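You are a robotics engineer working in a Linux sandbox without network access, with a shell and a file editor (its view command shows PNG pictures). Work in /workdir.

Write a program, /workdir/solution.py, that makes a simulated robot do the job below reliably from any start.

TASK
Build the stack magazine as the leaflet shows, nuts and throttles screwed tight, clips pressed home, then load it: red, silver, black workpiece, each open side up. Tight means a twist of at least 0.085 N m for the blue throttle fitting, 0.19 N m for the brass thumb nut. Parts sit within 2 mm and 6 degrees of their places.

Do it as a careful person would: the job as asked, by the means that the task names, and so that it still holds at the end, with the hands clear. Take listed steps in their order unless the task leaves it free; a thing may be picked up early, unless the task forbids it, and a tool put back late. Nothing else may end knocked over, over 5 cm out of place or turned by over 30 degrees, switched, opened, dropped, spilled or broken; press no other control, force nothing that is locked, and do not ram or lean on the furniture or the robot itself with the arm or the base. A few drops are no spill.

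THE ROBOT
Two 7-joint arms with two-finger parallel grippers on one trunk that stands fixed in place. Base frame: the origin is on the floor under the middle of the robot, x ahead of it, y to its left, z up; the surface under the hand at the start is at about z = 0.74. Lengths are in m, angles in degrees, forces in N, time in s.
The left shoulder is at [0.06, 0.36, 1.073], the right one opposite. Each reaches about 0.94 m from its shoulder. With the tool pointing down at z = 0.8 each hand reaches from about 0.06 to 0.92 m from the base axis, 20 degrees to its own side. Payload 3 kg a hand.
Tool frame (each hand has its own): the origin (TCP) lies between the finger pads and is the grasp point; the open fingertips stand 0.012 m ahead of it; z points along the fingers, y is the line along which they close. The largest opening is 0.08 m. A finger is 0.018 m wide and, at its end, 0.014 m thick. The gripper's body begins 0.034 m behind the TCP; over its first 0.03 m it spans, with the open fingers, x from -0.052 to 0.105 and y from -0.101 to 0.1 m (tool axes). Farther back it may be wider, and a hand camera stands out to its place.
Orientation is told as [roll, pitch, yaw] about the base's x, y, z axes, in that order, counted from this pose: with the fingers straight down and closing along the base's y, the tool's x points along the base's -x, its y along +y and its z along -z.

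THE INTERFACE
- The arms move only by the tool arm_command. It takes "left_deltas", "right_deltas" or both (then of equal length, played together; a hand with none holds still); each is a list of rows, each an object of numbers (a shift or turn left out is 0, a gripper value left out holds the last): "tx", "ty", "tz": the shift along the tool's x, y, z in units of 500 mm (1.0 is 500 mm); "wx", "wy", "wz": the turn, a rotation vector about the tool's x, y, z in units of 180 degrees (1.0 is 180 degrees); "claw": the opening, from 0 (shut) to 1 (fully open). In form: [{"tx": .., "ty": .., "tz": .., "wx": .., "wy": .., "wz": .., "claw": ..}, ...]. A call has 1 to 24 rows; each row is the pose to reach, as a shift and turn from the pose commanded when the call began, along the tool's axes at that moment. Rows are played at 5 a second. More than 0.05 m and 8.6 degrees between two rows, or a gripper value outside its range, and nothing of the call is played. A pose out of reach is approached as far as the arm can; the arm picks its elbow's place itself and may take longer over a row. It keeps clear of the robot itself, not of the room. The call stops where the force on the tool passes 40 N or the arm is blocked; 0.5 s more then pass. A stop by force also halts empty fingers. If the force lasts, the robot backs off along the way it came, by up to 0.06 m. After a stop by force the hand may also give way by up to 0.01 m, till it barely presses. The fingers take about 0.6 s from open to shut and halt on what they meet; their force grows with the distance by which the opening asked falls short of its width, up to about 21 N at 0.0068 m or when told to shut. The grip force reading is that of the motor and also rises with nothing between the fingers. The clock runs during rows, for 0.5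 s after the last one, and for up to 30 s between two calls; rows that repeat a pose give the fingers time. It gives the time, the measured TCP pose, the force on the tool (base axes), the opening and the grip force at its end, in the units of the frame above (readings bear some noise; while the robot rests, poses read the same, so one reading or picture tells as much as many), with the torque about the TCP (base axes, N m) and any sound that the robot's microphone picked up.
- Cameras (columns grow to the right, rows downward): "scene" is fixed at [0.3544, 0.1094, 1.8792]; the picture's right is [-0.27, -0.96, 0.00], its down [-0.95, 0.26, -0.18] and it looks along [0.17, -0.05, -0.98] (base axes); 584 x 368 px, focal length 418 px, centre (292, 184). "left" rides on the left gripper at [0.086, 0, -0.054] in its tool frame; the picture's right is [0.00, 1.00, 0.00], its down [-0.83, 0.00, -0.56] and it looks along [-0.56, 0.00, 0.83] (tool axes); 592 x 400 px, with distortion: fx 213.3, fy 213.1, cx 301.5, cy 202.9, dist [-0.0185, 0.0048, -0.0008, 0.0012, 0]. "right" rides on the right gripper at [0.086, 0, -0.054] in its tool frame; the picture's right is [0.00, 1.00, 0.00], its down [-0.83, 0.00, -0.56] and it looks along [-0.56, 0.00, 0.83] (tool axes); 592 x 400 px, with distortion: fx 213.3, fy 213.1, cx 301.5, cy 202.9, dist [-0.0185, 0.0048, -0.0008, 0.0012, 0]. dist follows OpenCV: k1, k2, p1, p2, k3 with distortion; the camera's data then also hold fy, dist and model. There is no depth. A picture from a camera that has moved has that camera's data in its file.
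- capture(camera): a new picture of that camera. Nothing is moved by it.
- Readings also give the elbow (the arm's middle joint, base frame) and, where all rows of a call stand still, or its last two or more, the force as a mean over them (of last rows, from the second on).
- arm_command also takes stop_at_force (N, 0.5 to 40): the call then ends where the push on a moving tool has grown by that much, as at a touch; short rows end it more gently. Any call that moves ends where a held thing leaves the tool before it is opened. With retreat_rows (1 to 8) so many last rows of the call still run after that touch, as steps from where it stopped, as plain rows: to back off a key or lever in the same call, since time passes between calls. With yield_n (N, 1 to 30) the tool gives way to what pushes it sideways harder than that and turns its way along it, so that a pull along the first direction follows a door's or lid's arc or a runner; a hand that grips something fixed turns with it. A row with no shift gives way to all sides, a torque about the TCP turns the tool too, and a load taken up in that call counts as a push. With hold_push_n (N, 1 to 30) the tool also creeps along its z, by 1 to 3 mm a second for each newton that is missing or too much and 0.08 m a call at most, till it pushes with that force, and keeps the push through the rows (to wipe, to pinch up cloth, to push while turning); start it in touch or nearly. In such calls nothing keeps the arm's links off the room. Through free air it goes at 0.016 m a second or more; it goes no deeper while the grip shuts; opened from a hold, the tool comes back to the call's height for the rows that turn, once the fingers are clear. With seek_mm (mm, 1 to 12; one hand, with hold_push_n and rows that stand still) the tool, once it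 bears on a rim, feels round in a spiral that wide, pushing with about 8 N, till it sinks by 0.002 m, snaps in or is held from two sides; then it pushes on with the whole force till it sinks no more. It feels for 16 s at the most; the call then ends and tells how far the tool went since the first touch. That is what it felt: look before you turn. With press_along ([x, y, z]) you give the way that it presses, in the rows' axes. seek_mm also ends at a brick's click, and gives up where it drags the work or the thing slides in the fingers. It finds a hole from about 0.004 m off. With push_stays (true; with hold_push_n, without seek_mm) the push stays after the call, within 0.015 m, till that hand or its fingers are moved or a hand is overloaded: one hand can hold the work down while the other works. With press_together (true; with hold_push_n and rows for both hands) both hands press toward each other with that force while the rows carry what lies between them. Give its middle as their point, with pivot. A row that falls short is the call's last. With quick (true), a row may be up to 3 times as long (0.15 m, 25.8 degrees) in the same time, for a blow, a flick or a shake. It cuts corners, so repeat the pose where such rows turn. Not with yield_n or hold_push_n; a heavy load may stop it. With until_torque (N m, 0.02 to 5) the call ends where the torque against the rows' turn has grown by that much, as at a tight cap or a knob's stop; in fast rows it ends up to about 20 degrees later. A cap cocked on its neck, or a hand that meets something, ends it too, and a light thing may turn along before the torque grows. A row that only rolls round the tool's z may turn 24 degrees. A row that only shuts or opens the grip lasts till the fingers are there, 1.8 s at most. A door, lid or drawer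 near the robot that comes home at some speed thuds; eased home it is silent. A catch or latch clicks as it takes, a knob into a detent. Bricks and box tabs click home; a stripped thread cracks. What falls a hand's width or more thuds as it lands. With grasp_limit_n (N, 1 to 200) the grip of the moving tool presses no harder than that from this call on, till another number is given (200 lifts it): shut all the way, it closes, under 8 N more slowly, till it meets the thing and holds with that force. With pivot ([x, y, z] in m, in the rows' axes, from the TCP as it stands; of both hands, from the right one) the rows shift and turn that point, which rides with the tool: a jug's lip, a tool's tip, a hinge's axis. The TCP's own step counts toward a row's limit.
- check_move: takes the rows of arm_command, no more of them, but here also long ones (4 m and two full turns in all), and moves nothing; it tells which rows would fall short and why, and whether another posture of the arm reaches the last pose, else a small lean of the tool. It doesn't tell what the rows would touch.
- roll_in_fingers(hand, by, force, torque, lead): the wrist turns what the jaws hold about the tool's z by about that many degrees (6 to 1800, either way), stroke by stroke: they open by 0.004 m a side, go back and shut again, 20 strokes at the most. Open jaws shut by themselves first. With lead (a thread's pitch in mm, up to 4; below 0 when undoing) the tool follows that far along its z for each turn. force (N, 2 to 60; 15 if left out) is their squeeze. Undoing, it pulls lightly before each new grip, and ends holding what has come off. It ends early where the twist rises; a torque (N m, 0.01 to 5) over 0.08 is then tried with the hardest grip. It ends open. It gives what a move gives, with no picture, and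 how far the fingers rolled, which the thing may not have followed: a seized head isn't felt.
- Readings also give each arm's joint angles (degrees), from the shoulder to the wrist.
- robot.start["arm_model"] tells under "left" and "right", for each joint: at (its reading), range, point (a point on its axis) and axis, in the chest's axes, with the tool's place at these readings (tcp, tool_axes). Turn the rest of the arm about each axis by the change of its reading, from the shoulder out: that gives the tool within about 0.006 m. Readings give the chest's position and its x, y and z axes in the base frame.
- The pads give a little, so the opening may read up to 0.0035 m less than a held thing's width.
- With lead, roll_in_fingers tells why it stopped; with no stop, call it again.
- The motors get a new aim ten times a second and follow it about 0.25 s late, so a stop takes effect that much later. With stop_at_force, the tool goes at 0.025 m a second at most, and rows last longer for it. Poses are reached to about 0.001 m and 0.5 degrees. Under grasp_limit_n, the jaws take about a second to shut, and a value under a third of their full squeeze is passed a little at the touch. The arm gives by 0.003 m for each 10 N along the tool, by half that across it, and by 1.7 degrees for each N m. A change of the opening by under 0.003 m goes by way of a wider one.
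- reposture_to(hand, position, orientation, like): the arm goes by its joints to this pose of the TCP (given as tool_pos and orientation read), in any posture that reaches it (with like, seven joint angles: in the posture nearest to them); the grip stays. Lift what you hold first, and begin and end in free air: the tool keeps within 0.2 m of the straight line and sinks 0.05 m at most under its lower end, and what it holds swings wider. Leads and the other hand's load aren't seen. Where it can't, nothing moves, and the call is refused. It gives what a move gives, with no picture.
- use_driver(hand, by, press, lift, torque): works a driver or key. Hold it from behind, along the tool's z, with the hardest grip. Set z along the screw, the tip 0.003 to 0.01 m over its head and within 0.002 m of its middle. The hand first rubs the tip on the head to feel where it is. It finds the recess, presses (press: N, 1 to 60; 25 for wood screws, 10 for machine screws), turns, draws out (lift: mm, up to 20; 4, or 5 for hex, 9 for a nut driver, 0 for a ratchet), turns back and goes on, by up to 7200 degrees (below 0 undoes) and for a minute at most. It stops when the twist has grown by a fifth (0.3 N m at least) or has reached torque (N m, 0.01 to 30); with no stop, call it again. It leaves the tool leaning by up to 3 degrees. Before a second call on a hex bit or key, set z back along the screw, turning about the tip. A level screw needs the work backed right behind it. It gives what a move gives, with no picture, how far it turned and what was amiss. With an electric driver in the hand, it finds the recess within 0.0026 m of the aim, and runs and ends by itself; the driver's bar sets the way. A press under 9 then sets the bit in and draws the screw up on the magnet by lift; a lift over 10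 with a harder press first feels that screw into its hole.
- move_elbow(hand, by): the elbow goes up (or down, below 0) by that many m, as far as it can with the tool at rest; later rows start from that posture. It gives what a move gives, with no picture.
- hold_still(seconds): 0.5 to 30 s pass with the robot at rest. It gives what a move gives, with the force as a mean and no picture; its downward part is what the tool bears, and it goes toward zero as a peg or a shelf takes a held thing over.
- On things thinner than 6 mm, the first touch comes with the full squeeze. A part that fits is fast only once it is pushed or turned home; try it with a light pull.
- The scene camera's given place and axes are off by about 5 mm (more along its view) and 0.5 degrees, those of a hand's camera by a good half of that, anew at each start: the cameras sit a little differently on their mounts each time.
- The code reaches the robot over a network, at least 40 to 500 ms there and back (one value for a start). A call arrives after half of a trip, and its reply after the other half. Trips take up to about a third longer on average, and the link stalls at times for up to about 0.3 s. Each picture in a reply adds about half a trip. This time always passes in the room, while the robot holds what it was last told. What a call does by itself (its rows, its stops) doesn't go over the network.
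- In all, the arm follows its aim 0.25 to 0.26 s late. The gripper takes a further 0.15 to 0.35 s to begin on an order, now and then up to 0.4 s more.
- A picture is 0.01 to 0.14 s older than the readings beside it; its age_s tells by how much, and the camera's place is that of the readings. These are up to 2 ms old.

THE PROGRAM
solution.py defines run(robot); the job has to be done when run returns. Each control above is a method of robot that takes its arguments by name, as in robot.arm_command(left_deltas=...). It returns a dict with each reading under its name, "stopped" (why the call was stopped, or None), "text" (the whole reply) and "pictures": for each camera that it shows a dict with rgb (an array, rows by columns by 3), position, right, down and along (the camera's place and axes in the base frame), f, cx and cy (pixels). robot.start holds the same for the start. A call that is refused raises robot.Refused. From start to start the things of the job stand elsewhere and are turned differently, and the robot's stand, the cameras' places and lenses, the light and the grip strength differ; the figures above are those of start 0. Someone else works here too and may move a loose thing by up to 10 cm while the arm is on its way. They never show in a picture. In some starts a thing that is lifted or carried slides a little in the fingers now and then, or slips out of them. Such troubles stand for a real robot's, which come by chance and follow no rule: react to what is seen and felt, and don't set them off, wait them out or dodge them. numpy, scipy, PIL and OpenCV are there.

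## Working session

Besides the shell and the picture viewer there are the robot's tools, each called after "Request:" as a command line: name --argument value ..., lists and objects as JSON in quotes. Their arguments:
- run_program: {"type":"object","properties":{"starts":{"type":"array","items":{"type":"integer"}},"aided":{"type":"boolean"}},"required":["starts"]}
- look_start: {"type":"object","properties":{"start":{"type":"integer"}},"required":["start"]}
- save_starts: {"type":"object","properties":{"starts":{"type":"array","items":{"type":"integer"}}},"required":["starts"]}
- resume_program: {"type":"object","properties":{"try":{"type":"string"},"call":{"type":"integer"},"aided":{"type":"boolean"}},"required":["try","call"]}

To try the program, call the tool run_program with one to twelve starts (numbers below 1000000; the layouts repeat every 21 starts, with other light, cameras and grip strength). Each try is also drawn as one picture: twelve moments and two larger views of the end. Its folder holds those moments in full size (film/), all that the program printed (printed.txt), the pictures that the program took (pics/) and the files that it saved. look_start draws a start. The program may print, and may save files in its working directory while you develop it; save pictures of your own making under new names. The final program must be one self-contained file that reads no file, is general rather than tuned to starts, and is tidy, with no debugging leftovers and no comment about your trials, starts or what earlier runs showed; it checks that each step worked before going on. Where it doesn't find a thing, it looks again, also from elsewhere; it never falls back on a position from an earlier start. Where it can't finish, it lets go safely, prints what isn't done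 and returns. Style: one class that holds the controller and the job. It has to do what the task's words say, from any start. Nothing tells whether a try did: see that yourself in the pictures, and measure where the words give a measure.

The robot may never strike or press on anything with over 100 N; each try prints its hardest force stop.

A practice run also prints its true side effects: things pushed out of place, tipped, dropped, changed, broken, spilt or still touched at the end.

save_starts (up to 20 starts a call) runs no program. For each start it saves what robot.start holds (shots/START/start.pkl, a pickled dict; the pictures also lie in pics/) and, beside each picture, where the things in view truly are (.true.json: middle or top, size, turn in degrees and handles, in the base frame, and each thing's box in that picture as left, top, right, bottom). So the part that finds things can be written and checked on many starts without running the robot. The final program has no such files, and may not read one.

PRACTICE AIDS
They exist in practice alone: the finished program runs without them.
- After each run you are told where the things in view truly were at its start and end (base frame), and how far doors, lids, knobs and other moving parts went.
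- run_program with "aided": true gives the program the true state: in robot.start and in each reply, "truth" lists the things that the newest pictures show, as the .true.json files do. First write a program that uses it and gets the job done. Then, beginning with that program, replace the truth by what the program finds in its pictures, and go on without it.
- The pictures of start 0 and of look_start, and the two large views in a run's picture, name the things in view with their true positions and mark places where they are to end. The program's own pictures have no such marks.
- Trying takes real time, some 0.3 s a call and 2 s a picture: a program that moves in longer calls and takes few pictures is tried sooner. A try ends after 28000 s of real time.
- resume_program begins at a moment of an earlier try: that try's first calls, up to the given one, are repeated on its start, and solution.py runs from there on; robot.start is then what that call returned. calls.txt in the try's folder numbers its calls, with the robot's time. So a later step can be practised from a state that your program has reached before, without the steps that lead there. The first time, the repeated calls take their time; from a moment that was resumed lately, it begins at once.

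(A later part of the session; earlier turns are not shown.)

```bash
cd /workdir/dev; cat src/b_see.py
```

```text
# Log ratios red/green and blue/green and log brightness, all against the table: centre and spread.
PALETTE = [
    ("table", (0.0, 0.0, -0.2), (0.03, 0.03, 0.4)), ("grey", (0.12, 0.11, 0.0), (0.04, 0.04, 0.5)),
    ("black", (0.07, 0.15, -1.8), (0.1, 0.1, 0.4)), ("clear", (-0.01, 0.16, -0.15), (0.035, 0.04, 0.2)),
    ("teal", (-0.18, 0.19, -0.55), (0.05, 0.04, 0.35)), ("gold", (0.25, -0.43, -0.2), (0.07, 0.1, 0.5)),
    ("brass", (0.36, -0.9, -0.4), (0.09, 0.2, 0.6)), ("orange", (0.72, -0.55, -0.3), (0.12, 0.15, 0.5)),
    ("red", (0.9, 0.04, -0.5), (0.2, 0.08, 0.5)), ("red", (1.8, 0.12, -1.0), (0.45, 0.12, 0.7)),
    ("green", (-0.32, -0.17, -0.55), (0.08, 0.06, 0.4)), ("navy", (-0.16, 0.7, -1.1), (0.12, 0.17, 0.45)),
    ("blue", (-0.8, 0.7, -0.55), (0.25, 0.14, 0.4)),
]
COLOURS = list(dict.fromkeys(name for name, _, _ in PALETTE)) + ["any"]
UNSEEN = COLOURS.index("any")


def camera(view):
    return view.tool @ view.mount


def sight_lines(view, pixels):
    """Rays through the pixels, in the camera's frame."""
    lens = np.array([[view.fx, 0, view.cx], [0, view.fy, view.cy], [0, 0, 1]])
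    flat = cv2.undistortPoints(pixels.reshape(-1, 1, 2).astype(float), lens, np.array(view.dist, float))[:, 0]
    return np.c_[flat, np.ones(len(flat))]


def grid(xs, ys):
    return np.stack(np.meshgrid(xs, ys), -1)


def at_height(points, height):
    return np.concatenate([points, np.full(points.shape[:-1] + (1,), height)], -1)


def tones(view):
    light = np.log(view.image + 4)
    return np.dstack([light[..., 0] - light[..., 1], light[..., 2] - light[..., 1], light.mean(2)])


def table_tone(views):
    """How the green table looks to the camera that took these views."""
    spots, seen = at_height(grid(np.arange(0.4, 0.85, 0.006), np.arange(-0.45, 0.35, 0.006)), TABLE), []
    for view in views:
        pixels = project(view, apply(inv(camera(view)), spots))
        seen.append(sample(tones(view), pixels)[np.all((pixels > 0) & (pixels < [590, 260]), -1)])
    seen = np.concatenate(seen)
    greyness = seen[:, 0] + seen[:, 1]
    tone = np.median(seen[greyness < np.median(greyness)], 0)
    for _ in range(3):
        tone = seen[norm(seen[:, :2] - tone[:2], axis=1) < 0.04].mean(0)
    return tone


def label_colours(view, table):
    """Gives the view a picture of indices into COLOURS; the robot's own fingers count as unseen."""
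    tone = (tones(view) - table).astype(np.float32)
    coarse = tone[::4, ::4]
    bare = (norm(coarse[..., :2], axis=-1) < 0.05).astype(np.float32)
    light = cv2.GaussianBlur(coarse[..., 2] * bare, (0, 0), 10) / (cv2.GaussianBlur(bare, (0, 0), 10) + 0.003)
    tone[..., 2] -= cv2.resize(light, tone.shape[1::-1])
    misfit = [np.log1p((((tone - np.float32(centre)) / np.float32(spread)) ** 2).sum(2) / 8) * 5.5 + np.log(spread).sum()
              for _, centre, spread in PALETTE]
    view.labels = np.uint8([COLOURS.index(name) for name, _, _ in PALETTE])[np.argmin(misfit, 0)]
    rows, columns = view.labels.shape
    rays = sight_lines(view, grid(np.arange(1.5, columns, 4), np.arange(1.5, rows, 4))) @ view.mount[:3, :3].T
    own = np.isfinite(trace(gripper(view.gap), view.mount[:3, 3], rays)[0]).reshape(coarse.shape[:2])
    view.labels[cv2.resize(np.uint8(own), (columns, rows), interpolation=cv2.INTER_NEAREST) > 0] = UNSEEN
    view.labels[[0, -1]] = view.labels[:, [0, 1, -1]] = UNSEEN


def labels_at(view, points):
    local = apply(inv(camera(view)), points)
    return np.where(local[..., 2] > 0.02, sample(view.labels, project(view, local), cv2.INTER_NEAREST), UNSEEN)


def nearest_views(views, frame):
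    """The four views that show this place best."""
    spot = frame[None, None, :3, 3] + 0.01 * UP
    showing = [view for view in views if labels_at(view, spot)[0, 0] != UNSEEN]
    return sorted(showing, key=lambda view: norm((inv(camera(view)) @ frame)[:3, 3] * [1.5, 1.5, 1]))[:4]


def colour_map(views, points):
    """For each point the share of the views that show each colour there; near and steep views count most."""
    votes = np.zeros(points.shape[:2] + (len(COLOURS),), np.float32)
    rows, columns = np.indices(points.shape[:2])
    for view in views:
        offset = camera(view)[:3, 3] - points
        votes[rows, columns, labels_at(view, points)] += offset[..., 2] ** 2 / np.sum(offset ** 2, -1) ** 2.5
    votes[..., UNSEEN] = 0.3
    return votes / votes.sum(2, keepdims=True)


def bounds(shape, frame=np.eye(4)):
    corners = apply(frame, np.array([c for s in shape for c in product(*zip(s.low, s.high))]))
    return corners.min(0), corners.max(0)


def top_view(shape, frame, spots):
    """The colours (-1 beside the shape) and heights that one sees from straight above at these spots."""
    back = inv(frame)
    origins = apply(back, at_height(spots.reshape(-1, 2), 2.0))
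    depth, which = trace(shape, origins, np.tile(-back[:3, 2], (len(origins), 1)))
    colours = np.array([COLOURS.index(s.colour or "any") for s in shape] + [-1])
    return colours[which].reshape(spots.shape[:2]), 2.0 - depth.reshape(spots.shape[:2])


def around(frame, reach):
    """The square area of the table round a frame."""
    x, y = frame[:2, 3]
    return x - reach, x + reach, y - reach, y + reach


def match_shape(shape, rest, views, area, period, count, cell, possible):
    """The best few places of a shape that stands as in `rest`, as (score, pose), among the possible spots of the area."""
    radius = norm(np.abs(bounds(shape, rest)).max(0)[:2])
    ticks = np.arange(-int(radius / cell) - 6, int(radius / cell) + 7) * cell
    colours, heights = top_view(shape, rest, grid(ticks, ticks))
    spots = grid(np.arange(area[0], area[1], cell), np.arange(area[2], area[3], cell))
    shares = colour_map(views, at_height(spots, TABLE + np.median(heights[colours >= 0])))
    apart = cv2.distanceTransform(np.uint8(colours < 0), cv2.DIST_L2, 3) * cell
    border = (apart > 0.003) & (apart < 0.009)
    present = [c for c in np.unique(colours) if 0 <= c < UNSEEN]
    weights = np.sqrt([np.sum(colours == c) for c in present])
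    kernels = {c: w / weights.sum() * ((colours == c) / np.sum(colours == c) - 0.6 * border / border.sum())
               for c, w in zip(present, weights)}
    kernels[COLOURS.index("table")] = 0.25 * (border / border.sum() - (colours >= 0) / np.sum(colours >= 0))
    best, yaws = np.full(spots.shape[:2], -1.0), np.zeros(spots.shape[:2])
    for yaw in np.linspace(0, period, max(1, int(np.radians(period) * radius / 0.008)), endpoint=False):
        spin = cv2.getRotationMatrix2D((len(ticks) // 2,) * 2, -yaw, 1)
        score = sum(cv2.filter2D(shares[..., c], -1, cv2.warpAffine(np.float32(kernel), spin, kernel.shape),
                                 borderType=cv2.BORDER_CONSTANT) for c, kernel in kernels.items())
        yaws[score > best] = yaw
        best = np.maximum(best, score)
    best[~possible(spots)], found = -1, []
    while len(found) < count and best.max() > -1:
        peak = np.unravel_index(best.argmax(), best.shape)
        found.append((best[peak], shift(*spots[peak], TABLE) @ turn("z", yaws[peak]) @ rest))
        best[top_view(shape, found[-1][1], spots)[0] >= 0] = -1
        best[norm(spots - spots[peak], axis=2) < 0.016] = -1
    return found


# ---------------------------------------------------------------- fitting shapes to pictures

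def covered(view, points, others):
    """Which of these points (base frame) the hand or other parts hide in the view."""
    eye = camera(view)[:3, 3]
    result = hidden(gripper(view.gap), view.mount[:3, 3], apply(inv(view.tool), points))
    for other in others:
        back = inv(other.frame)
        result |= hidden(other.shape, apply(back, eye), apply(back, points))
    return result


def edge_errors(view, part, reach, others, pivot):
    """How far the picture's edges lie from the part's, and how that changes as it moves in the pivot's frame."""
    seen = inv(camera(view)) @ part.frame
    eye = inv(seen)[:3, 3]
    if norm(eye) > 0.5:
        return None
    points, tangents, worth = outline(part.shape, eye, max(0.0015, 0.016 * norm(eye)))
    local = apply(seen, points)
    pixels = project(view, local)
    keep = (local[:, 2] > 0.03) & np.all((pixels > 8) & (pixels < np.array(view.image.shape[1::-1]) - 8), 1)
    keep &= ~hidden(part.shape, eye, points) & ~covered(view, apply(part.frame, points), others)
    if np.sum(keep) < 5:
        return None
    points, tangents, worth, local, pixels = points[keep], tangents[keep], worth[keep], local[keep], pixels[keep]
    normals = (project(view, local + 1e-4 * tangents @ seen[:3, :3].T) - pixels)[:, ::-1] * [1, -1]
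    normals /= norm(normals, axis=1)[:, None] + 1e-12
    slope = np.stack([np.sum((project(view, local + 1e-5 * a) - pixels) * normals, 1) / 1e-5 for a in AXES], 1)
    offsets, contrast = find_edges(view, pixels, normals, reach)
    weights = worth * np.minimum(contrast / (0.03 if part.name == "tube" else 0.07), 1) ** 2 / (1 + (offsets / (0.25 * reach)) ** 2)
    own, levers = slope @ (inv(camera(view)) @ pivot)[:3, :3], apply(inv(pivot) @ part.frame, points)
    return Record(offsets=offsets, weights=weights, worth=worth.sum(), by_part=np.c_[own, np.cross(levers, own)],
                  by_mount=-np.c_[slope, np.cross(local, slope)])


def stiffness(slack):
    """The pull back to a first guess that is good to so many mm (x, y, z) and degrees (about x, y, z)."""
    return 2.0 / (np.maximum(slack, 1e-3) * np.repeat([MM, np.radians(1)], 3)) ** 2


def fit(part, views, slack, reaches, others=(), pivot=None):
    """Moves the part's frame onto the edges in the views and returns the share of its outline that was found."""
    pivot = shift(*part.frame[:3, 3]) if pivot is None else pivot
    guess, prior, change = inv(pivot) @ part.frame, stiffness(slack), np.zeros(6)
    found, wanted = 0.0, 0.0
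    for reach in reaches:
        matrix, vector, found, wanted = np.diag(prior), -prior * change, 0.0, 0.0
        for errors in filter(None, (edge_errors(view, part, reach, others, pivot) for view in views)):
            matrix += errors.by_part.T @ (errors.by_part * errors.weights[:, None])
            vector += errors.by_part.T @ (errors.offsets * errors.weights)
            found, wanted = found + errors.weights.sum(), wanted + errors.worth
        change += np.linalg.solve(matrix, vector)
        part.frame = pivot @ twist(change) @ guess
    return found / (wanted + 1)


def calibrate(mounts, parts, views, reaches):
    """Fits both cameras' mounts, together with the places of parts that stand on the table."""
    prior = np.r_[np.tile(stiffness([5, 5, 5, 2, 2, 2]), 2), np.tile(stiffness([5, 5, 0, 0, 0, 8]), len(parts))]
    for reach in reaches:
        matrix, vector = np.diag(prior), np.zeros(len(prior))
        for (index, part), view in product(enumerate(parts), views):
            errors = edge_errors(view, part, reach, (), part.frame)
            if errors:
                own = np.r_[np.arange(6) + 6 * HANDS.index(view.hand), np.arange(6) + 12 + 6 * index]
                change = np.c_[errors.by_mount, errors.by_part]
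                matrix[np.ix_(own, own)] += change.T @ (change * errors.weights[:, None])
                vector[own] += change.T @ (errors.offsets * errors.weights)
        steps = np.linalg.solve(matrix, vector).reshape(-1, 6)
        for hand, step in zip(HANDS, steps):
            mounts[hand][:] = mounts[hand] @ twist(step)
        for part, step in zip(parts, steps[2:]):
            part.frame = part.frame @ twist(step)


def agreement(part, views, others=()):
    """The share of the part that has its own colours in the views (small patches count more), None if out of sight."""
    colours = np.array([COLOURS.index(s.colour or "any") for s in part.shape] + [UNSEEN])
    expected, shown = [], []
    for view in views:
        corners = apply(inv(camera(view)) @ part.frame, np.array(list(product(*zip(*bounds(part.shape))))))
        pixels, size = project(view, corners), np.array(view.labels.shape[::-1])
        low, high = np.clip(pixels.min(0), 0, size - 1).astype(int), np.clip(pixels.max(0), 0, size - 1).astype(int)
        if corners[:, 2].max() < 0.03 or np.any(high <= low):
            continue
        step = int(np.sqrt(np.prod(high - low) / 4000)) + 1
        pixels = grid(np.arange(low[0], high[0], step), np.arange(low[1], high[1], step)).reshape(-1, 2)
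        eye = inv(part.frame) @ camera(view)
        rays = sight_lines(view, pixels) @ eye[:3, :3].T
        depth, which = trace(part.shape, eye[:3, 3], rays)
        labels = view.labels[pixels[:, 1], pixels[:, 0]]
        keep = (colours[which] != UNSEEN) & (labels != UNSEEN)
        keep[keep] = ~covered(view, apply(part.frame, eye[:3, 3] + depth[keep, None] * rays[keep]), others)
        expected += list(colours[which[keep]])
        shown += list(labels[keep])
    if len(expected) < 25:
        return None
    counts = np.bincount(expected)
    weights = 1 / np.sqrt(counts[expected])
    return np.average(np.equal(expected, shown), weights=weights)


def rate(part, guess, views, slack, others, pivot=None):
    """The part fitted to the views from a first guess, with how well they bear out its edges and its colours."""
    trial = Record(name=part.name, shape=part.shape, frame=guess)
    others = [other for other in others if distance(other.frame, guess) < 0.35]
    trial.support = fit(trial, views, slack, (7, 5, 3, 2.5, 2.5), others, pivot)
    trial.colour = agreement(trial, views, others) or 0.0
    trial.merit = trial.support + trial.colour
    return trial


def vanished(part, view, others):
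    """Whether the part's place is close and wholly in the picture, and shows nothing of its colours."""
    corners = apply(inv(camera(view)) @ part.frame, np.array(list(product(*zip(*bounds(part.shape))))))
    pixels = project(view, corners)
    if norm(corners.mean(0)) > 0.3 or np.any(pixels < 0) or np.any(pixels > view.labels.shape[::-1]):
        return False
    share = agreement(part, [view], others)
    return share is not None and share < 0.1


def open_end_found(workpiece, view):
    """The workpiece's frame, turned over if the end that faces the camera is not as the frame has it."""
    flip = shift(z=bounds(workpiece.shape)[1][2]) @ turn("x", 180)
    facing = max((workpiece.frame, workpiece.frame @ flip), key=lambda frame: (inv(frame) @ camera(view))[2, 3])
    rim = Record(name=workpiece.name, shape=workpiece.shape[1:], frame=facing)
    return facing if fit(rim, [view], (0.3, 0.3, 0, 0, 0, 0), (2.5, 2.5)) > 0.25 else facing @ flip


def arrow_skew(sensor, view):
    """Above zero if the white arrow on the sensor's top tapers toward the sensor's +x, below zero if toward its -x."""
    ticks = np.linspace(-0.0065, 0.0065, 40)
    face = apply(inv(camera(view)) @ sensor.frame, at_height(grid(ticks, ticks), 0.0243))
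    red = sample(view.image, project(view, face))[..., 0]
    widths = np.sum(red > (np.median(red) + red.max()) / 2, 0) + 1e-9
    return np.average((ticks - np.average(ticks, weights=widths)) ** 3, weights=widths) / MM ** 3


def markings(part, view):
    """How well the part's marks bear out its frame: each one on a face in view counts 1 if it shows, -1 if not."""
    seen, ticks, score = inv(camera(view)) @ part.frame, np.linspace(-1, 1, 15), 0.0
    eye = inv(seen)[:3, 3]
    for x, y, z, length, width, white in MARKS.get(part.name, ()):
        if (eye[2] - z * MM) * (1 if z else -1) > 0.25 * norm(eye):
            patch = at_height(grid(x + length * ticks, y + width * ticks), z) * MM
            tone = np.log(sample(view.image, project(view, apply(seen, patch)))[..., int(not white)] + 4)
            contrast = tone.max() - np.percentile(tone, 40) if white else np.percentile(tone, 70) - tone.min()
            score += np.clip(contrast / 0.15 - 2, -1, 1)
    return score
```

```bash
cd /workdir/dev; cat src/c_plan.py
```

```text
# ---------------------------------------------------------------- room to move

CELL = 0.002
CORNER = np.array([0.0, -1.0])
SPOTS = grid(np.arange(700) * CELL + CORNER[0], np.arange(1000) * CELL + CORNER[1])
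MARGINS = (0.002, 0.006, 0.014)
CARD_SLOPE, CARD_HEIGHT = np.tan(np.radians(60)), 0.26


def disc(radius):
    return cv2.getStructuringElement(cv2.MORPH_ELLIPSE, (2 * int(round(radius)) + 1,) * 2)


def cells(points):
    index = np.rint((points[..., :2] - CORNER) / CELL).astype(int)
    return np.clip(index[..., 1], 0, SPOTS.shape[0] - 1), np.clip(index[..., 0], 0, SPOTS.shape[1] - 1)


def with_parts(heights, parts):
    """A copy of a map of heights over the table with these parts added."""
    heights = heights.copy()
    for part in parts:
        low, high = (cells(corner) for corner in bounds(part.shape, part.frame))
        patch = slice(low[0], high[0] + 1), slice(low[1], high[1] + 1)
        heights[patch] = np.maximum(heights[patch], top_view(part.shape, part.frame, SPOTS[patch])[1] - TABLE)
    return heights


def map_furniture(views, parts, plate):
    """Heights of all that is on the table but is no part, and where the table is bare or holds only parts."""
    spots, green = SPOTS[::2, ::2], COLOURS.index("table")
    bare = cv2.morphologyEx(np.uint8(colour_map(views, at_height(spots, TABLE))[..., green] > 0.2), cv2.MORPH_OPEN, disc(1))
    _, index, stats, _ = cv2.connectedComponentsWithStats(bare)
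    main = np.uint8(index == 1 + stats[1:, cv2.CC_STAT_AREA].argmax())
    top = cv2.fillConvexPoly(np.zeros_like(main), cv2.convexHull(cv2.findNonZero(main)), 1)
    near_parts = cv2.dilate(np.uint8(with_parts(np.zeros(SPOTS.shape[:2]), parts)[::2, ::2] > 0), disc(7))
    taken = (cv2.erode(top, disc(3)) > 0) & (bare == 0) & (near_parts == 0)
    heights, rising = np.zeros(taken.shape, np.float32), taken.copy()
    for level in np.arange(0.012, CARD_HEIGHT, 0.012):
        heights[rising] = level
        if rising.any():
            column = at_height(spots[rising], TABLE + level)
            column = np.resize(column, (len(column) // 1000 + 1, 1000, 3))
            rising[rising] = colour_map(views, column)[..., green].ravel()[:np.sum(rising)] < 0.1
    _, index, stats, middles = cv2.connectedComponentsWithStats(np.uint8(taken))
    large = [i for i in range(1, len(stats)) if stats[i, cv2.CC_STAT_AREA] * (2 * CELL) ** 2 > 0.03]
    if large:
        card = index == min(large, key=lambda i: abs(middles[i, 1] * 2 * CELL + CORNER[1] - plate.frame[1, 3]))
        foot = np.array([spots[row, card[row].argmax()] for row in np.flatnonzero(card.any(1))])
        foot = foot[foot[:, 0] <= np.percentile(foot[:, 0], 60)]
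        slant, start = np.polyfit(foot[:, 1], foot[:, 0], 1)
        behind = spots[..., 0] - slant * spots[..., 1] - start + 0.007
        card = cv2.fillConvexPoly(np.zeros_like(main), cv2.convexHull(cv2.findNonZero(np.uint8(card))), 1) > 0
        heights[card] = np.clip(behind * CARD_SLOPE, 0.004, CARD_HEIGHT)[card]
    free = cv2.erode(top, disc(3)) & np.uint8(heights == 0)
    return [cv2.resize(m, SPOTS.shape[1::-1], interpolation=cv2.INTER_NEAREST) for m in (heights, free)]


def padded(heights):
    """The heights in the base frame, grown all round by each of the margins."""
    heights = np.float32(heights)
    return [TABLE + np.maximum(cv2.dilate(np.where(heights > 0, heights + np.float32(m), 0), disc(m / CELL)), 0.001)
            for m in MARGINS]


def skin(shape, step):
    """Points on the faces of the boxes round a shape's solids."""
    points = []
    for s in shape:
        ticks = [np.linspace(a, b, int((b - a) / step) + 2) for a, b in zip(s.low, s.high)]
        block = np.stack(np.meshgrid(*ticks), -1).reshape(-1, 3)
        points.append(block[np.any((block == s.low) | (block == s.high), 1)])
    return np.concatenate(points)


BODY = np.r_[skin([box(-18, 18, -101, 101, -34, -34), box(-52, -28, -17, 17, -44, -44), box(70, 89, -13, 13, -43, -43)], 0.009),
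             skin([box(-24, 24, -102, 102, -100, -50), box(-52, 106, -17, 17, -100, -62), box(-50, 50, -85, 85, -150, -100),
                   box(-55, 55, -55, 55, -270, -150)], 0.024)]


def finger_points(gap):
    return skin([box(-half, half, side * (gap * 500 + inner), side * (gap * 500 + outer), z0, z1) for side in (-1, 1)
                 for inner, outer, half, z0, z1 in ((0, 14, 9, -12, 12), (2, 21, 10, -34, -12))], 0.007)


@cache
def hand_points(gap):
    return np.r_[finger_points(gap), BODY]


def headroom(points, heights):
    """How high the lowest of these points is over a map of heights."""
    return (points[..., 2] - heights[cells(points)]).min(-1)


def laid_on(shape, frame, heights):
    """The frame, lowered and tilted until the shape rests on these heights over the table."""
    points = apply(frame, skin(shape, 0.004))
    middle = points.mean(0)
    levers = np.c_[np.ones(len(points)), (points - middle)[:, :2]]
    lack = TABLE + heights[cells(points)] - points[:, 2]
    rise, along_x, along_y = linprog([1, 0, 0], -levers, -lack, bounds=[(None, None), (-0.5, 0.5), (-0.5, 0.5)]).x
    if lack.max() - rise < 0.002:
        return raised(frame, lack.max())
    return twist(np.r_[middle + UP * rise, along_y, -along_x, 0]) @ shift(*-middle) @ frame


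def side_of(hand):
    return 1 if hand == "left" else -1


def other_hand(hand):
    return HANDS[hand == "left"]


def nearer_hand(point):
    return HANDS[int(point[1] < 0)]


def shoulder(hand):
    return np.array([0.06, 0.36 * side_of(hand), 1.073])


def stretch(hand, tool):
    """The distance from the shoulder to the wrist; the arm is straight at 0.719 m."""
    offset = tool[:3, 3] - 0.207 * tool[:3, 2] - shoulder(hand)
    along = offset @ tool[:3, 2]
    return np.hypot(along, norm(offset - along * tool[:3, 2]) - 0.088)


def lean_of(tool):
    """The rotation vector that takes straight down to where the fingers point."""
    axis = np.cross(-UP, tool[:3, 2])
    return axis / (norm(axis) + 1e-12) * np.arctan2(norm(axis), -tool[2, 2])


def middle_yaw(hand, point):
    """The yaw at which the last joint is in the middle of its range when the tool is at this point."""
    offset = point - shoulder(hand)
    return np.degrees(np.arctan2(offset[1], offset[0])) - 45 * side_of(hand)


def wrist_turn(hand, tool):
    """How far the last joint is from the middle of its range, which is 164 degrees either way."""
    return wrap(heading(inv(twist(np.r_[0, 0, 0, lean_of(tool)])) @ tool @ DOWN) - middle_yaw(hand, tool[:3, 3]))


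def tool_at(point, lean, yaw):
    return twist(np.r_[point, lean]) @ turn("z", yaw) @ DOWN


def raised(frame, height):
    return shift(z=height) @ frame


def pose_cost(hand, tool, points, maps):
    """What speaks against this pose of the hand: inf if it is out of reach or would touch something."""
    reach = stretch(hand, tool)
    if not 0.3 < reach < 0.714 or tool[1, 3] * side_of(hand) < -0.25:
        return np.inf
    wrist, placed = abs(wrist_turn(hand, tool)), apply(tool, points)
    spots = cells(placed)
    tight = [np.any(placed[:, 2] < heights[spots]) for heights in maps]
    if tight[0] or wrist > 154:
        return np.inf
    return (3 * tight[1] + tight[2] + (max(reach - 0.66, 0) / 0.03) ** 2 + (max(reach - 0.704, 0) / 0.004) ** 2
            + (max(wrist - 90, 0) / 45) ** 3 + wrist / 400 + (np.degrees(norm(lean_of(tool))) / 15) ** 1.5)


def detours(ends):
    """The corners of several ways between two states of the hand: straight, bowed to a side, or drawn back."""
    along = (ends[1] - ends[0])[:2]
    across = np.array([-along[1], along[0]]) / (norm(along) + 1e-9)
    for bow, back in [(bow, 0) for bow in (0, 0.05, -0.05, 0.1, -0.1)] + [(0, back) for back in (0.06, 0.12, 0.2)]:
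        corners = ends[0] + np.outer((0, 0, 1, 1) if back else (0, 0.3, 0.7, 1), ends[1] - ends[0])
        lowest, highest = np.minimum(ends[:, :2].min(0), (0.6, -0.25)), np.maximum(ends[:, :2].max(0), (0.7, 0.25))
        highest[0] = max(highest[0] - back, lowest[0])
        corners[1:3, :2] = np.clip(corners[1:3, :2] + bow * across, lowest, highest)
        yield corners


def route(hand, start, goal, points, heights, stride):
    """Poses from start to goal, on the shortest and lowest way that lets these points (tool frame) pass over the heights."""
    ends = np.array([np.r_[end[:3, 3], lean_of(end), middle_yaw(hand, end[:3, 3]) + wrist_turn(hand, end)]
                     for end in (start, goal)])
    scale, ways = np.array([1, 1, 0, 0.2, 0.2, 0.2, 0.002]), []
    for corners in detours(ends):
        trail = np.concatenate([np.linspace(a, b, 2 + int(norm((b - a) * scale) / 0.01)) for a, b in zip(corners, corners[1:])])
        tools = [tool_at(s[:3], s[3:6], s[6]) for s in trail]
        floor = np.array([tool[2, 3] + 0.004 - headroom(apply(tool, points), heights) for tool in tools])
        floor[[0, -1]] = np.maximum(floor[[0, -1]], ends[:, 2])
        along = np.r_[0, np.cumsum(norm(np.diff(trail, axis=0) * scale, axis=1))]
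        trail[:, 2] = np.max(floor - 0.03 / stride * np.maximum(np.abs(along - along[:, None]) - 0.015, 0), 1)
        trail = np.array([ends[0], *trail, ends[1]])
        effort = norm(np.diff(trail[:, :3], axis=0) * [1, 1, 2], axis=1) @ (trail[1:, 2] - TABLE)
        ways.append((effort + 5 * max(max(stretch(hand, tool) for tool in tools) - 0.71, 0), trail))
    trail = min(ways, key=lambda way: way[0])[1]
    pace = np.array([stride, stride, 0.8 * stride, 0.1, 0.1, 0.1, 7.0])
    clock = np.r_[0, np.cumsum(norm(np.diff(trail, axis=0) / pace, axis=1) + 1e-6)]
    ticks = np.unique(np.r_[0.5, clock[1], np.arange(1.5, clock[-1] - 1.2), clock[-2], clock[-1] - np.array([1.2, 0.5, 0.15])].round(2))
    states = np.stack([np.interp(ticks[ticks > 0], clock, column) for column in trail.T], 1)
    return [tool_at(s[:3], s[3:6], s[6]) for s in states] + [goal]


# ---------------------------------------------------------------- the parts and the leaflet

def kind(period, count, grips, entry=0.0, clips=False, thread=0.0, torque=0.0, turn_at=0.0, relay=8):
    """Symmetry in degrees (0: round), how many there are, the grips, and how the part goes into its place.

    A grip is (x, height of the fingertips, yaw of the jaws, width, cost) in the part's frame, in mm and degrees.
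    The part goes `entry` mm deep into its place, the last `thread` mm of that by being screwed, with the TCP
    `turn_at` mm over its seat.
    `relay` is the cost of setting it down on the way, which is high for parts that topple easily.
    """
    return Record(period=period, count=count, grips=grips, entry=entry * MM, clips=clips, thread=thread * MM,
                  torque=torque, turn_at=turn_at * MM, relay=relay)


def new_part(name, frame, carrier=None):
    return Record(name=name, shape=SHAPES[name], frame=frame, carrier=carrier, lost=False, confirmed=False, misses=[])


def both_ways(x, tip, yaw, width, cost):
    return [(x, tip, yaw, width, cost), (x, tip, yaw + 180, width, cost)]


LOOSE_GRIP = 10
KINDS = {
    "plate": kind(360, 1, []),
    "holder": kind(360, 1, []),
    "bridge": kind(180, 1, [(0, 9.5, yaw, 58, 0) for yaw in range(0, 180, 15)], 20),
    "rail": kind(180, 2, [(x, tip, 0, 16, x ** 2 / 300 + cost) for x in (0, 25, -25, 45, -45, 66, -66)
                          for tip, cost in ((11, 0), (18, LOOSE_GRIP))], 47),
    "cylinder": kind(360, 1, both_ways(3, 3, 0, 18, 0) + [spec for x, tip in product((-44, 44), (6, 15.5))
                                                           for spec in both_ways(x, tip, 0, 22, LOOSE_GRIP + tip / 2)], 10, clips=True),
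    "pusher": kind(360, 1, both_ways(-17, 7, 0, 41, 0) + both_ways(11.2, 14.5, 90, 73.7, 7)
                   + both_ways(30, 7, 0, 41, LOOSE_GRIP) + both_ways(0, 15.5, 0, 41, 2 * LOOSE_GRIP), 27),
    "tube": kind(0, 1, [(0, 45, 0, 49.6, 0)], 11.5),
    "red workpiece": kind(0, 1, [(0, 14, 0, 39.6, 0)], 11),
    "stop": kind(180, 1, [(0, 8, 90, 18, 1), (0, 8, 0, 55.5, 0)], 27),
    "silver workpiece": kind(0, 1, [(0, 14, 0, 39.6, 0)], 11),
    "black workpiece": kind(0, 1, [(0, 14, 0, 39.6, 0)], 11),
    "nut": kind(0, 2, [(0, 14.5, 0, 24.2, 0)], 11.5, thread=5.9, torque=0.22, turn_at=26.7),
    "throttle": kind(0, 2, [(0, 16, 0, 16, 0)], 6.3, thread=2.3, torque=0.115, turn_at=23.5, relay=30),
    "sensor": kind(360, 1, both_ways(0, 8, 0, 25.2, 0) + both_ways(-1.6, 8, 90, 18.7, LOOSE_GRIP), 6.5, clips=True),
    "pin": kind(0, 1, [(0, 19.5, 0, 13.6, 0)], 17.2, relay=40),
    "reed": kind(180, 2, [(0, 9, 0, 23.2, 0)], 12.3, clips=True),
}
REVERSIBLE = ("rail", "tube")
LEAD = 0.8
PITCHES = (0, 10, -10, 20, -20, 30, -30, 40, 50)
QUARTER_TURNS = ((0, -34), (0, -26), (0, -15), (180, 56), (180, 65))


def upright(frame):
    return frame[2, 2] > 0.71


def slack_of(frame):
    return STANDING if frame[2, 2] > 0.9999 else PROPPED


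def turned_about(shape, frame):
    """The frame after half a turn about the upright through the shape's middle."""
    middle = shift(*apply(frame, np.mean(bounds(shape), 0)))
    return middle @ turn("z", 180) @ inv(middle) @ frame


@cache
def lookalikes(name):
    """Rolls of a part about its x after which only its marks tell the difference."""
    centre = shift(z=SHAPES[name][0].high[2] / 2)
    return [centre @ turn("x", roll) @ inv(centre) for roll in (90, 180, 270) if name in MARKS]


@cache
def spins(name):
    """The turns about its own axis that leave a part as it is."""
    return [turn("z", yaw) for yaw in range(0, 360, KINDS[name].period or 15)]


@cache
def rests(name):
    """The ways in which a part can stand or lie at the origin, upright first."""
    turns = [turn("y", 90), turn("x", 90), turn("y", -90), turn("x", -90)][:{0: 1, 180: 2, 360: 4}[KINDS[name].period]]
    turns += [turn("x", 180)] * (name not in REVERSIBLE)
    return [np.eye(4)] + [resting(SHAPES[name], rotation) for rotation in turns if KINDS[name].grips]


def rest_of(name, frame):
    """Which of its rests is the nearest to how a part lies at this frame."""
    return int(np.argmax([max(rest[2, :3] @ (frame @ spin)[2, :3] for spin in spins(name)) for rest in rests(name)]))


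def resting(shape, rotation):
    low, high = bounds(shape, rotation)
    return shift(*-(low + high)[:2] / 2, -low[2]) @ rotation


def size(name, rest):
    """A part's length, width and height in mm."""
    low, high = bounds(SHAPES[name], rest)
    return (high - low) / MM


def grip(rest, spec, pitch):
    """A way to hold a part that rests so, with the fingers leaning by this pitch."""
    x, tip, yaw, width, cost = spec
    gap, leaning = round(min(width + 11, 80)) * MM, turn("y", pitch) @ DOWN
    lowest = apply(leaning, hand_points(gap)[:-len(BODY)])[:, 2].min()
    tool = shift(x * MM, 0, tip * MM - lowest) @ turn("z", yaw) @ leaning
    return Record(pose=inv(rest) @ tool, width=width * MM, gap=gap, cost=cost)


def toppled_specs(name, rest):
    """Where the jaws can take a part that lies in this rest: across it either way, and off its middle if it is long."""
    length, width, height = size(name, rest)
    tip = max(min(height / 2 - 5, 40), height - 25, 1.5)
    places = {spec[0] + rest[0, 3] / MM for spec in KINDS[name].grips} if length > 90 else {0}
    specs = [spec for x in places for spec in both_ways(x, tip, 0, width, LOOSE_GRIP + x ** 2 / 300)]
    return [spec for spec in specs + both_ways(0, tip, 90, length, LOOSE_GRIP + 3) if spec[3] < 72]


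@cache
def grips(name, index):
    """The grips on a part that is in its rest of this index."""
    rest = rests(name)[index]
    return [grip(rest, spec, pitch) for spec, pitch in product(toppled_specs(name, rest) if index else KINDS[name].grips, PITCHES)]


@cache
def quarter_turn(name, index):
    """How a toppled part is let go after a quarter turn toward upright, and the grips that can give it that turn."""
    for axis in (2, 0, 1):
        rising = rests(name)[index][:3, axis]
        rest = resting(SHAPES[name], turn("z", 180 - np.degrees(np.arctan2(rising[1], rising[0]))) @ rests(name)[index])
        length, width, height = size(name, rest)
        if abs(rising[2]) < 0.5 and width < 70:
            break
    on_end = not KINDS[name].period and abs(rest[2, 2]) > 0.5
    x = 0 if length > 90 else -4 if on_end else max(1.5, length / 4 - 6) - length / 2
    turning = [grip(rest, (x, max(height / 2 - 10, 1.5), yaw, width, 0), pitch) for yaw, pitch in QUARTER_TURNS]
    turning = [way for way in turning if spares_body(SHAPES[name], way)]
    turned = resting(SHAPES[name], pose(rotation=np.rint((turn("y", 90) @ rest)[:3, :3])))
    lowest = max((apply(turned @ way.pose, hand_points(way.gap))[:, 2].min() for way in turning[:1]), default=1)
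    return raised(turned, max(0.0025 - lowest, 0)), turning


def spares_body(shape, way):
    """Whether a part that is held in this way keeps clear of the hand's body."""
    low, high = bounds(shape)
    points = apply(way.pose, BODY)
    return not np.any(np.all((points > low - 0.002) & (points < high + 0.002), 1))


def holds(name, frame, ways, maps):
    """Those of the ways (hand, grip) that work on a part at this frame, each at its best turn, the cheapest first."""
    found, turns = [], spins(name)
    for hand, grip in ways:
        tools = [frame @ spin @ grip.pose for spin in turns]
        costs = [pose_cost(hand, tool, hand_points(grip.gap), maps) for tool in tools]
        best = np.argmin(costs)
        if costs[best] < np.inf:
            found.append(Record(cost=costs[best] + grip.cost, hand=hand, grip=grip, spin=turns[best]))
    return sorted(found, key=lambda hold: hold.cost)


def picks_at(name, frame, maps):
    """The ways to take up a part that lies at this frame."""
    return holds(name, frame, product(HANDS, grips(name, rest_of(name, frame))), maps)


def strokes(part):
    """Ways for shut fingertips to draw a part over the table: hooked behind a side, or lengthwise, pushing on its top.

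    Each tells the fingertips' trail, the push (N) that they keep up on it, and the frames that the part passes.
    """
    flat = shift(*part.frame[:2, 3], TABLE) @ turn("z", np.degrees(np.arctan2(part.frame[1, 0], part.frame[0, 0])))
    low, high = bounds(part.shape, inv(flat) @ part.frame)
    half, middle = min(-low[0], high[0]), (low[1] + high[1]) / 2

    def stroke(point, motions, push):
        return Record(trail=np.array([apply(flat @ motion, np.array(point)) for motion in motions]), push=push,
                      frames=[flat @ motion @ inv(flat) @ part.frame for motion in motions[7::4]])

    for x, sign in product((-0.75 * half, 0, 0.75 * half), (-1, 1)):
        lever = np.copysign(np.hypot(x, half), x) if x else 10.0
        swings = np.degrees(-sign * np.linspace(-0.009, min(0.05, 0.6 * abs(lever)), 16) / lever)
        yield stroke((x, middle + sign * (high[1] - middle + 0.006), high[2] - 0.008),
                     [shift(x - lever) @ turn("z", swing) @ shift(lever - x) for swing in swings], 0)
        if x * sign >= 0:
            yield stroke((x, middle, high[2] + 0.003), [shift(sign * way) for way in np.linspace(0, 0.075, 16)], 3.5)


@cache
def fingertip_poses():
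    """Poses of the hand with shut fingers whose lowest edge is at the origin."""
    tools = [turn("z", yaw) @ turn("y", pitch) @ DOWN for yaw, pitch in product(range(0, 360, 15), PITCHES)]
    fingers = [apply(tool, finger_points(0)) for tool in tools]
    return [shift(*-tips[tips[:, 2] < tips[:, 2].min() + 1e-4].mean(0)) @ tool for tool, tips in zip(tools, fingers)]


def fingertip_way(*stations):
    """The hand and the one of those poses that suit all stations best; a station is a point and the maps that hold there."""
    ways = []
    for hand, tips in product(HANDS, fingertip_poses()):
        cost = 0
        for point, maps in stations:
            cost += cost < np.inf and pose_cost(hand, shift(*point) @ tips, hand_points(0), maps) / len(stations)
        ways.append(Record(hand=hand, pose=tips, cost=cost))
    return cheapest(way for way in ways if way.cost < np.inf)


def best_of_each_hand(found):
    return [hold for hand in HANDS for hold in [h for h in found if h.hand == hand][:3]]


def cheapest(plans):
    return min(filter(None, plans), key=lambda plan: plan.cost, default=None)


def new_plan(cost, part, hold, spot=None, stroke=None):
    """What to do with a part next: hold it for its place, set it down at a spot, or draw it by a stroke."""
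    return Record(cost=cost, part=part, hold=hold, spot=spot, stroke=stroke)


def direct_plan(part, picks, places):
    """The cheapest way to take a part up in a grip that will also do at its place."""
    return cheapest(new_plan(pick.cost + place.cost, part, pick)
                    for pick, place in product(picks, places) if pick.hand == place.hand and pick.grip is place.grip)


def step(name, x, y, z, base=None, fall=0.0):
    """A step of the leaflet: which part goes where on the plate (mm), on which other part, and how far it falls."""
    return Record(name=name, seat=shift(x * MM, y * MM, z * MM), base=base, fall=fall * MM)


def assembly(steps):
    return SHAPES["plate"] + [s for done in steps for s in moved(SHAPES[done.name], done.seat)]


LEAFLET = [
    step("rail", 80, -29.5, 14), step("rail", 80, 29.5, 14),
    step("stop", 165, 0, 14), step("pusher", 10, 0, 14),
    step("cylinder", -110, 0, 20.4),
    step("throttle", -154, 0, 36.1, "cylinder"), step("throttle", -66, 0, 36.1, "cylinder"),
    step("pin", -28, 0, 17.6, "cylinder"),
    step("sensor", 165, 0, 38.3, "stop"), step("reed", -130, 0, 28.1, "cylinder"), step("reed", -90, 0, 28.1, "cylinder"),
    step("bridge", 80, 0, 41),
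    step("nut", 42, -29.5, 49), step("nut", 118, 29.5, 49),
    step("tube", 80, 0, 49.8, "bridge"),
    step("red workpiece", 80, 0, 14, "tube", 95), step("silver workpiece", 80, 0, 39, "tube", 70),
    step("black workpiece", 80, 0, 64, "tube", 45),
]
STUD = (0.042, -0.0295, 0)
WORK_AREA = (0.24, 1.02, -0.6, 0.64)
TABLE_MIDDLE = shift(0.63, 0.02, TABLE)
STANDING = (8, 8, 0, 0, 0, 12)
PROPPED = (8, 8, 6, 12, 12, 12)
SLIDES = [np.eye(4), shift(z=0.004), shift(z=0.009), shift(0.005), shift(-0.005), turn("y", 8), turn("y", -8)]
NUDGES = [np.eye(4), shift(0.007), shift(-0.007), shift(y=0.007), shift(y=-0.007), turn("z", 3), turn("z", -3)]
LEVELS = (0, 0.014, 0.028, 0.044)
LIKELY, SURE = 1.1, 1.6
CRAMPED, AWKWARD = 8, 45
ATTEMPTS = 6
```

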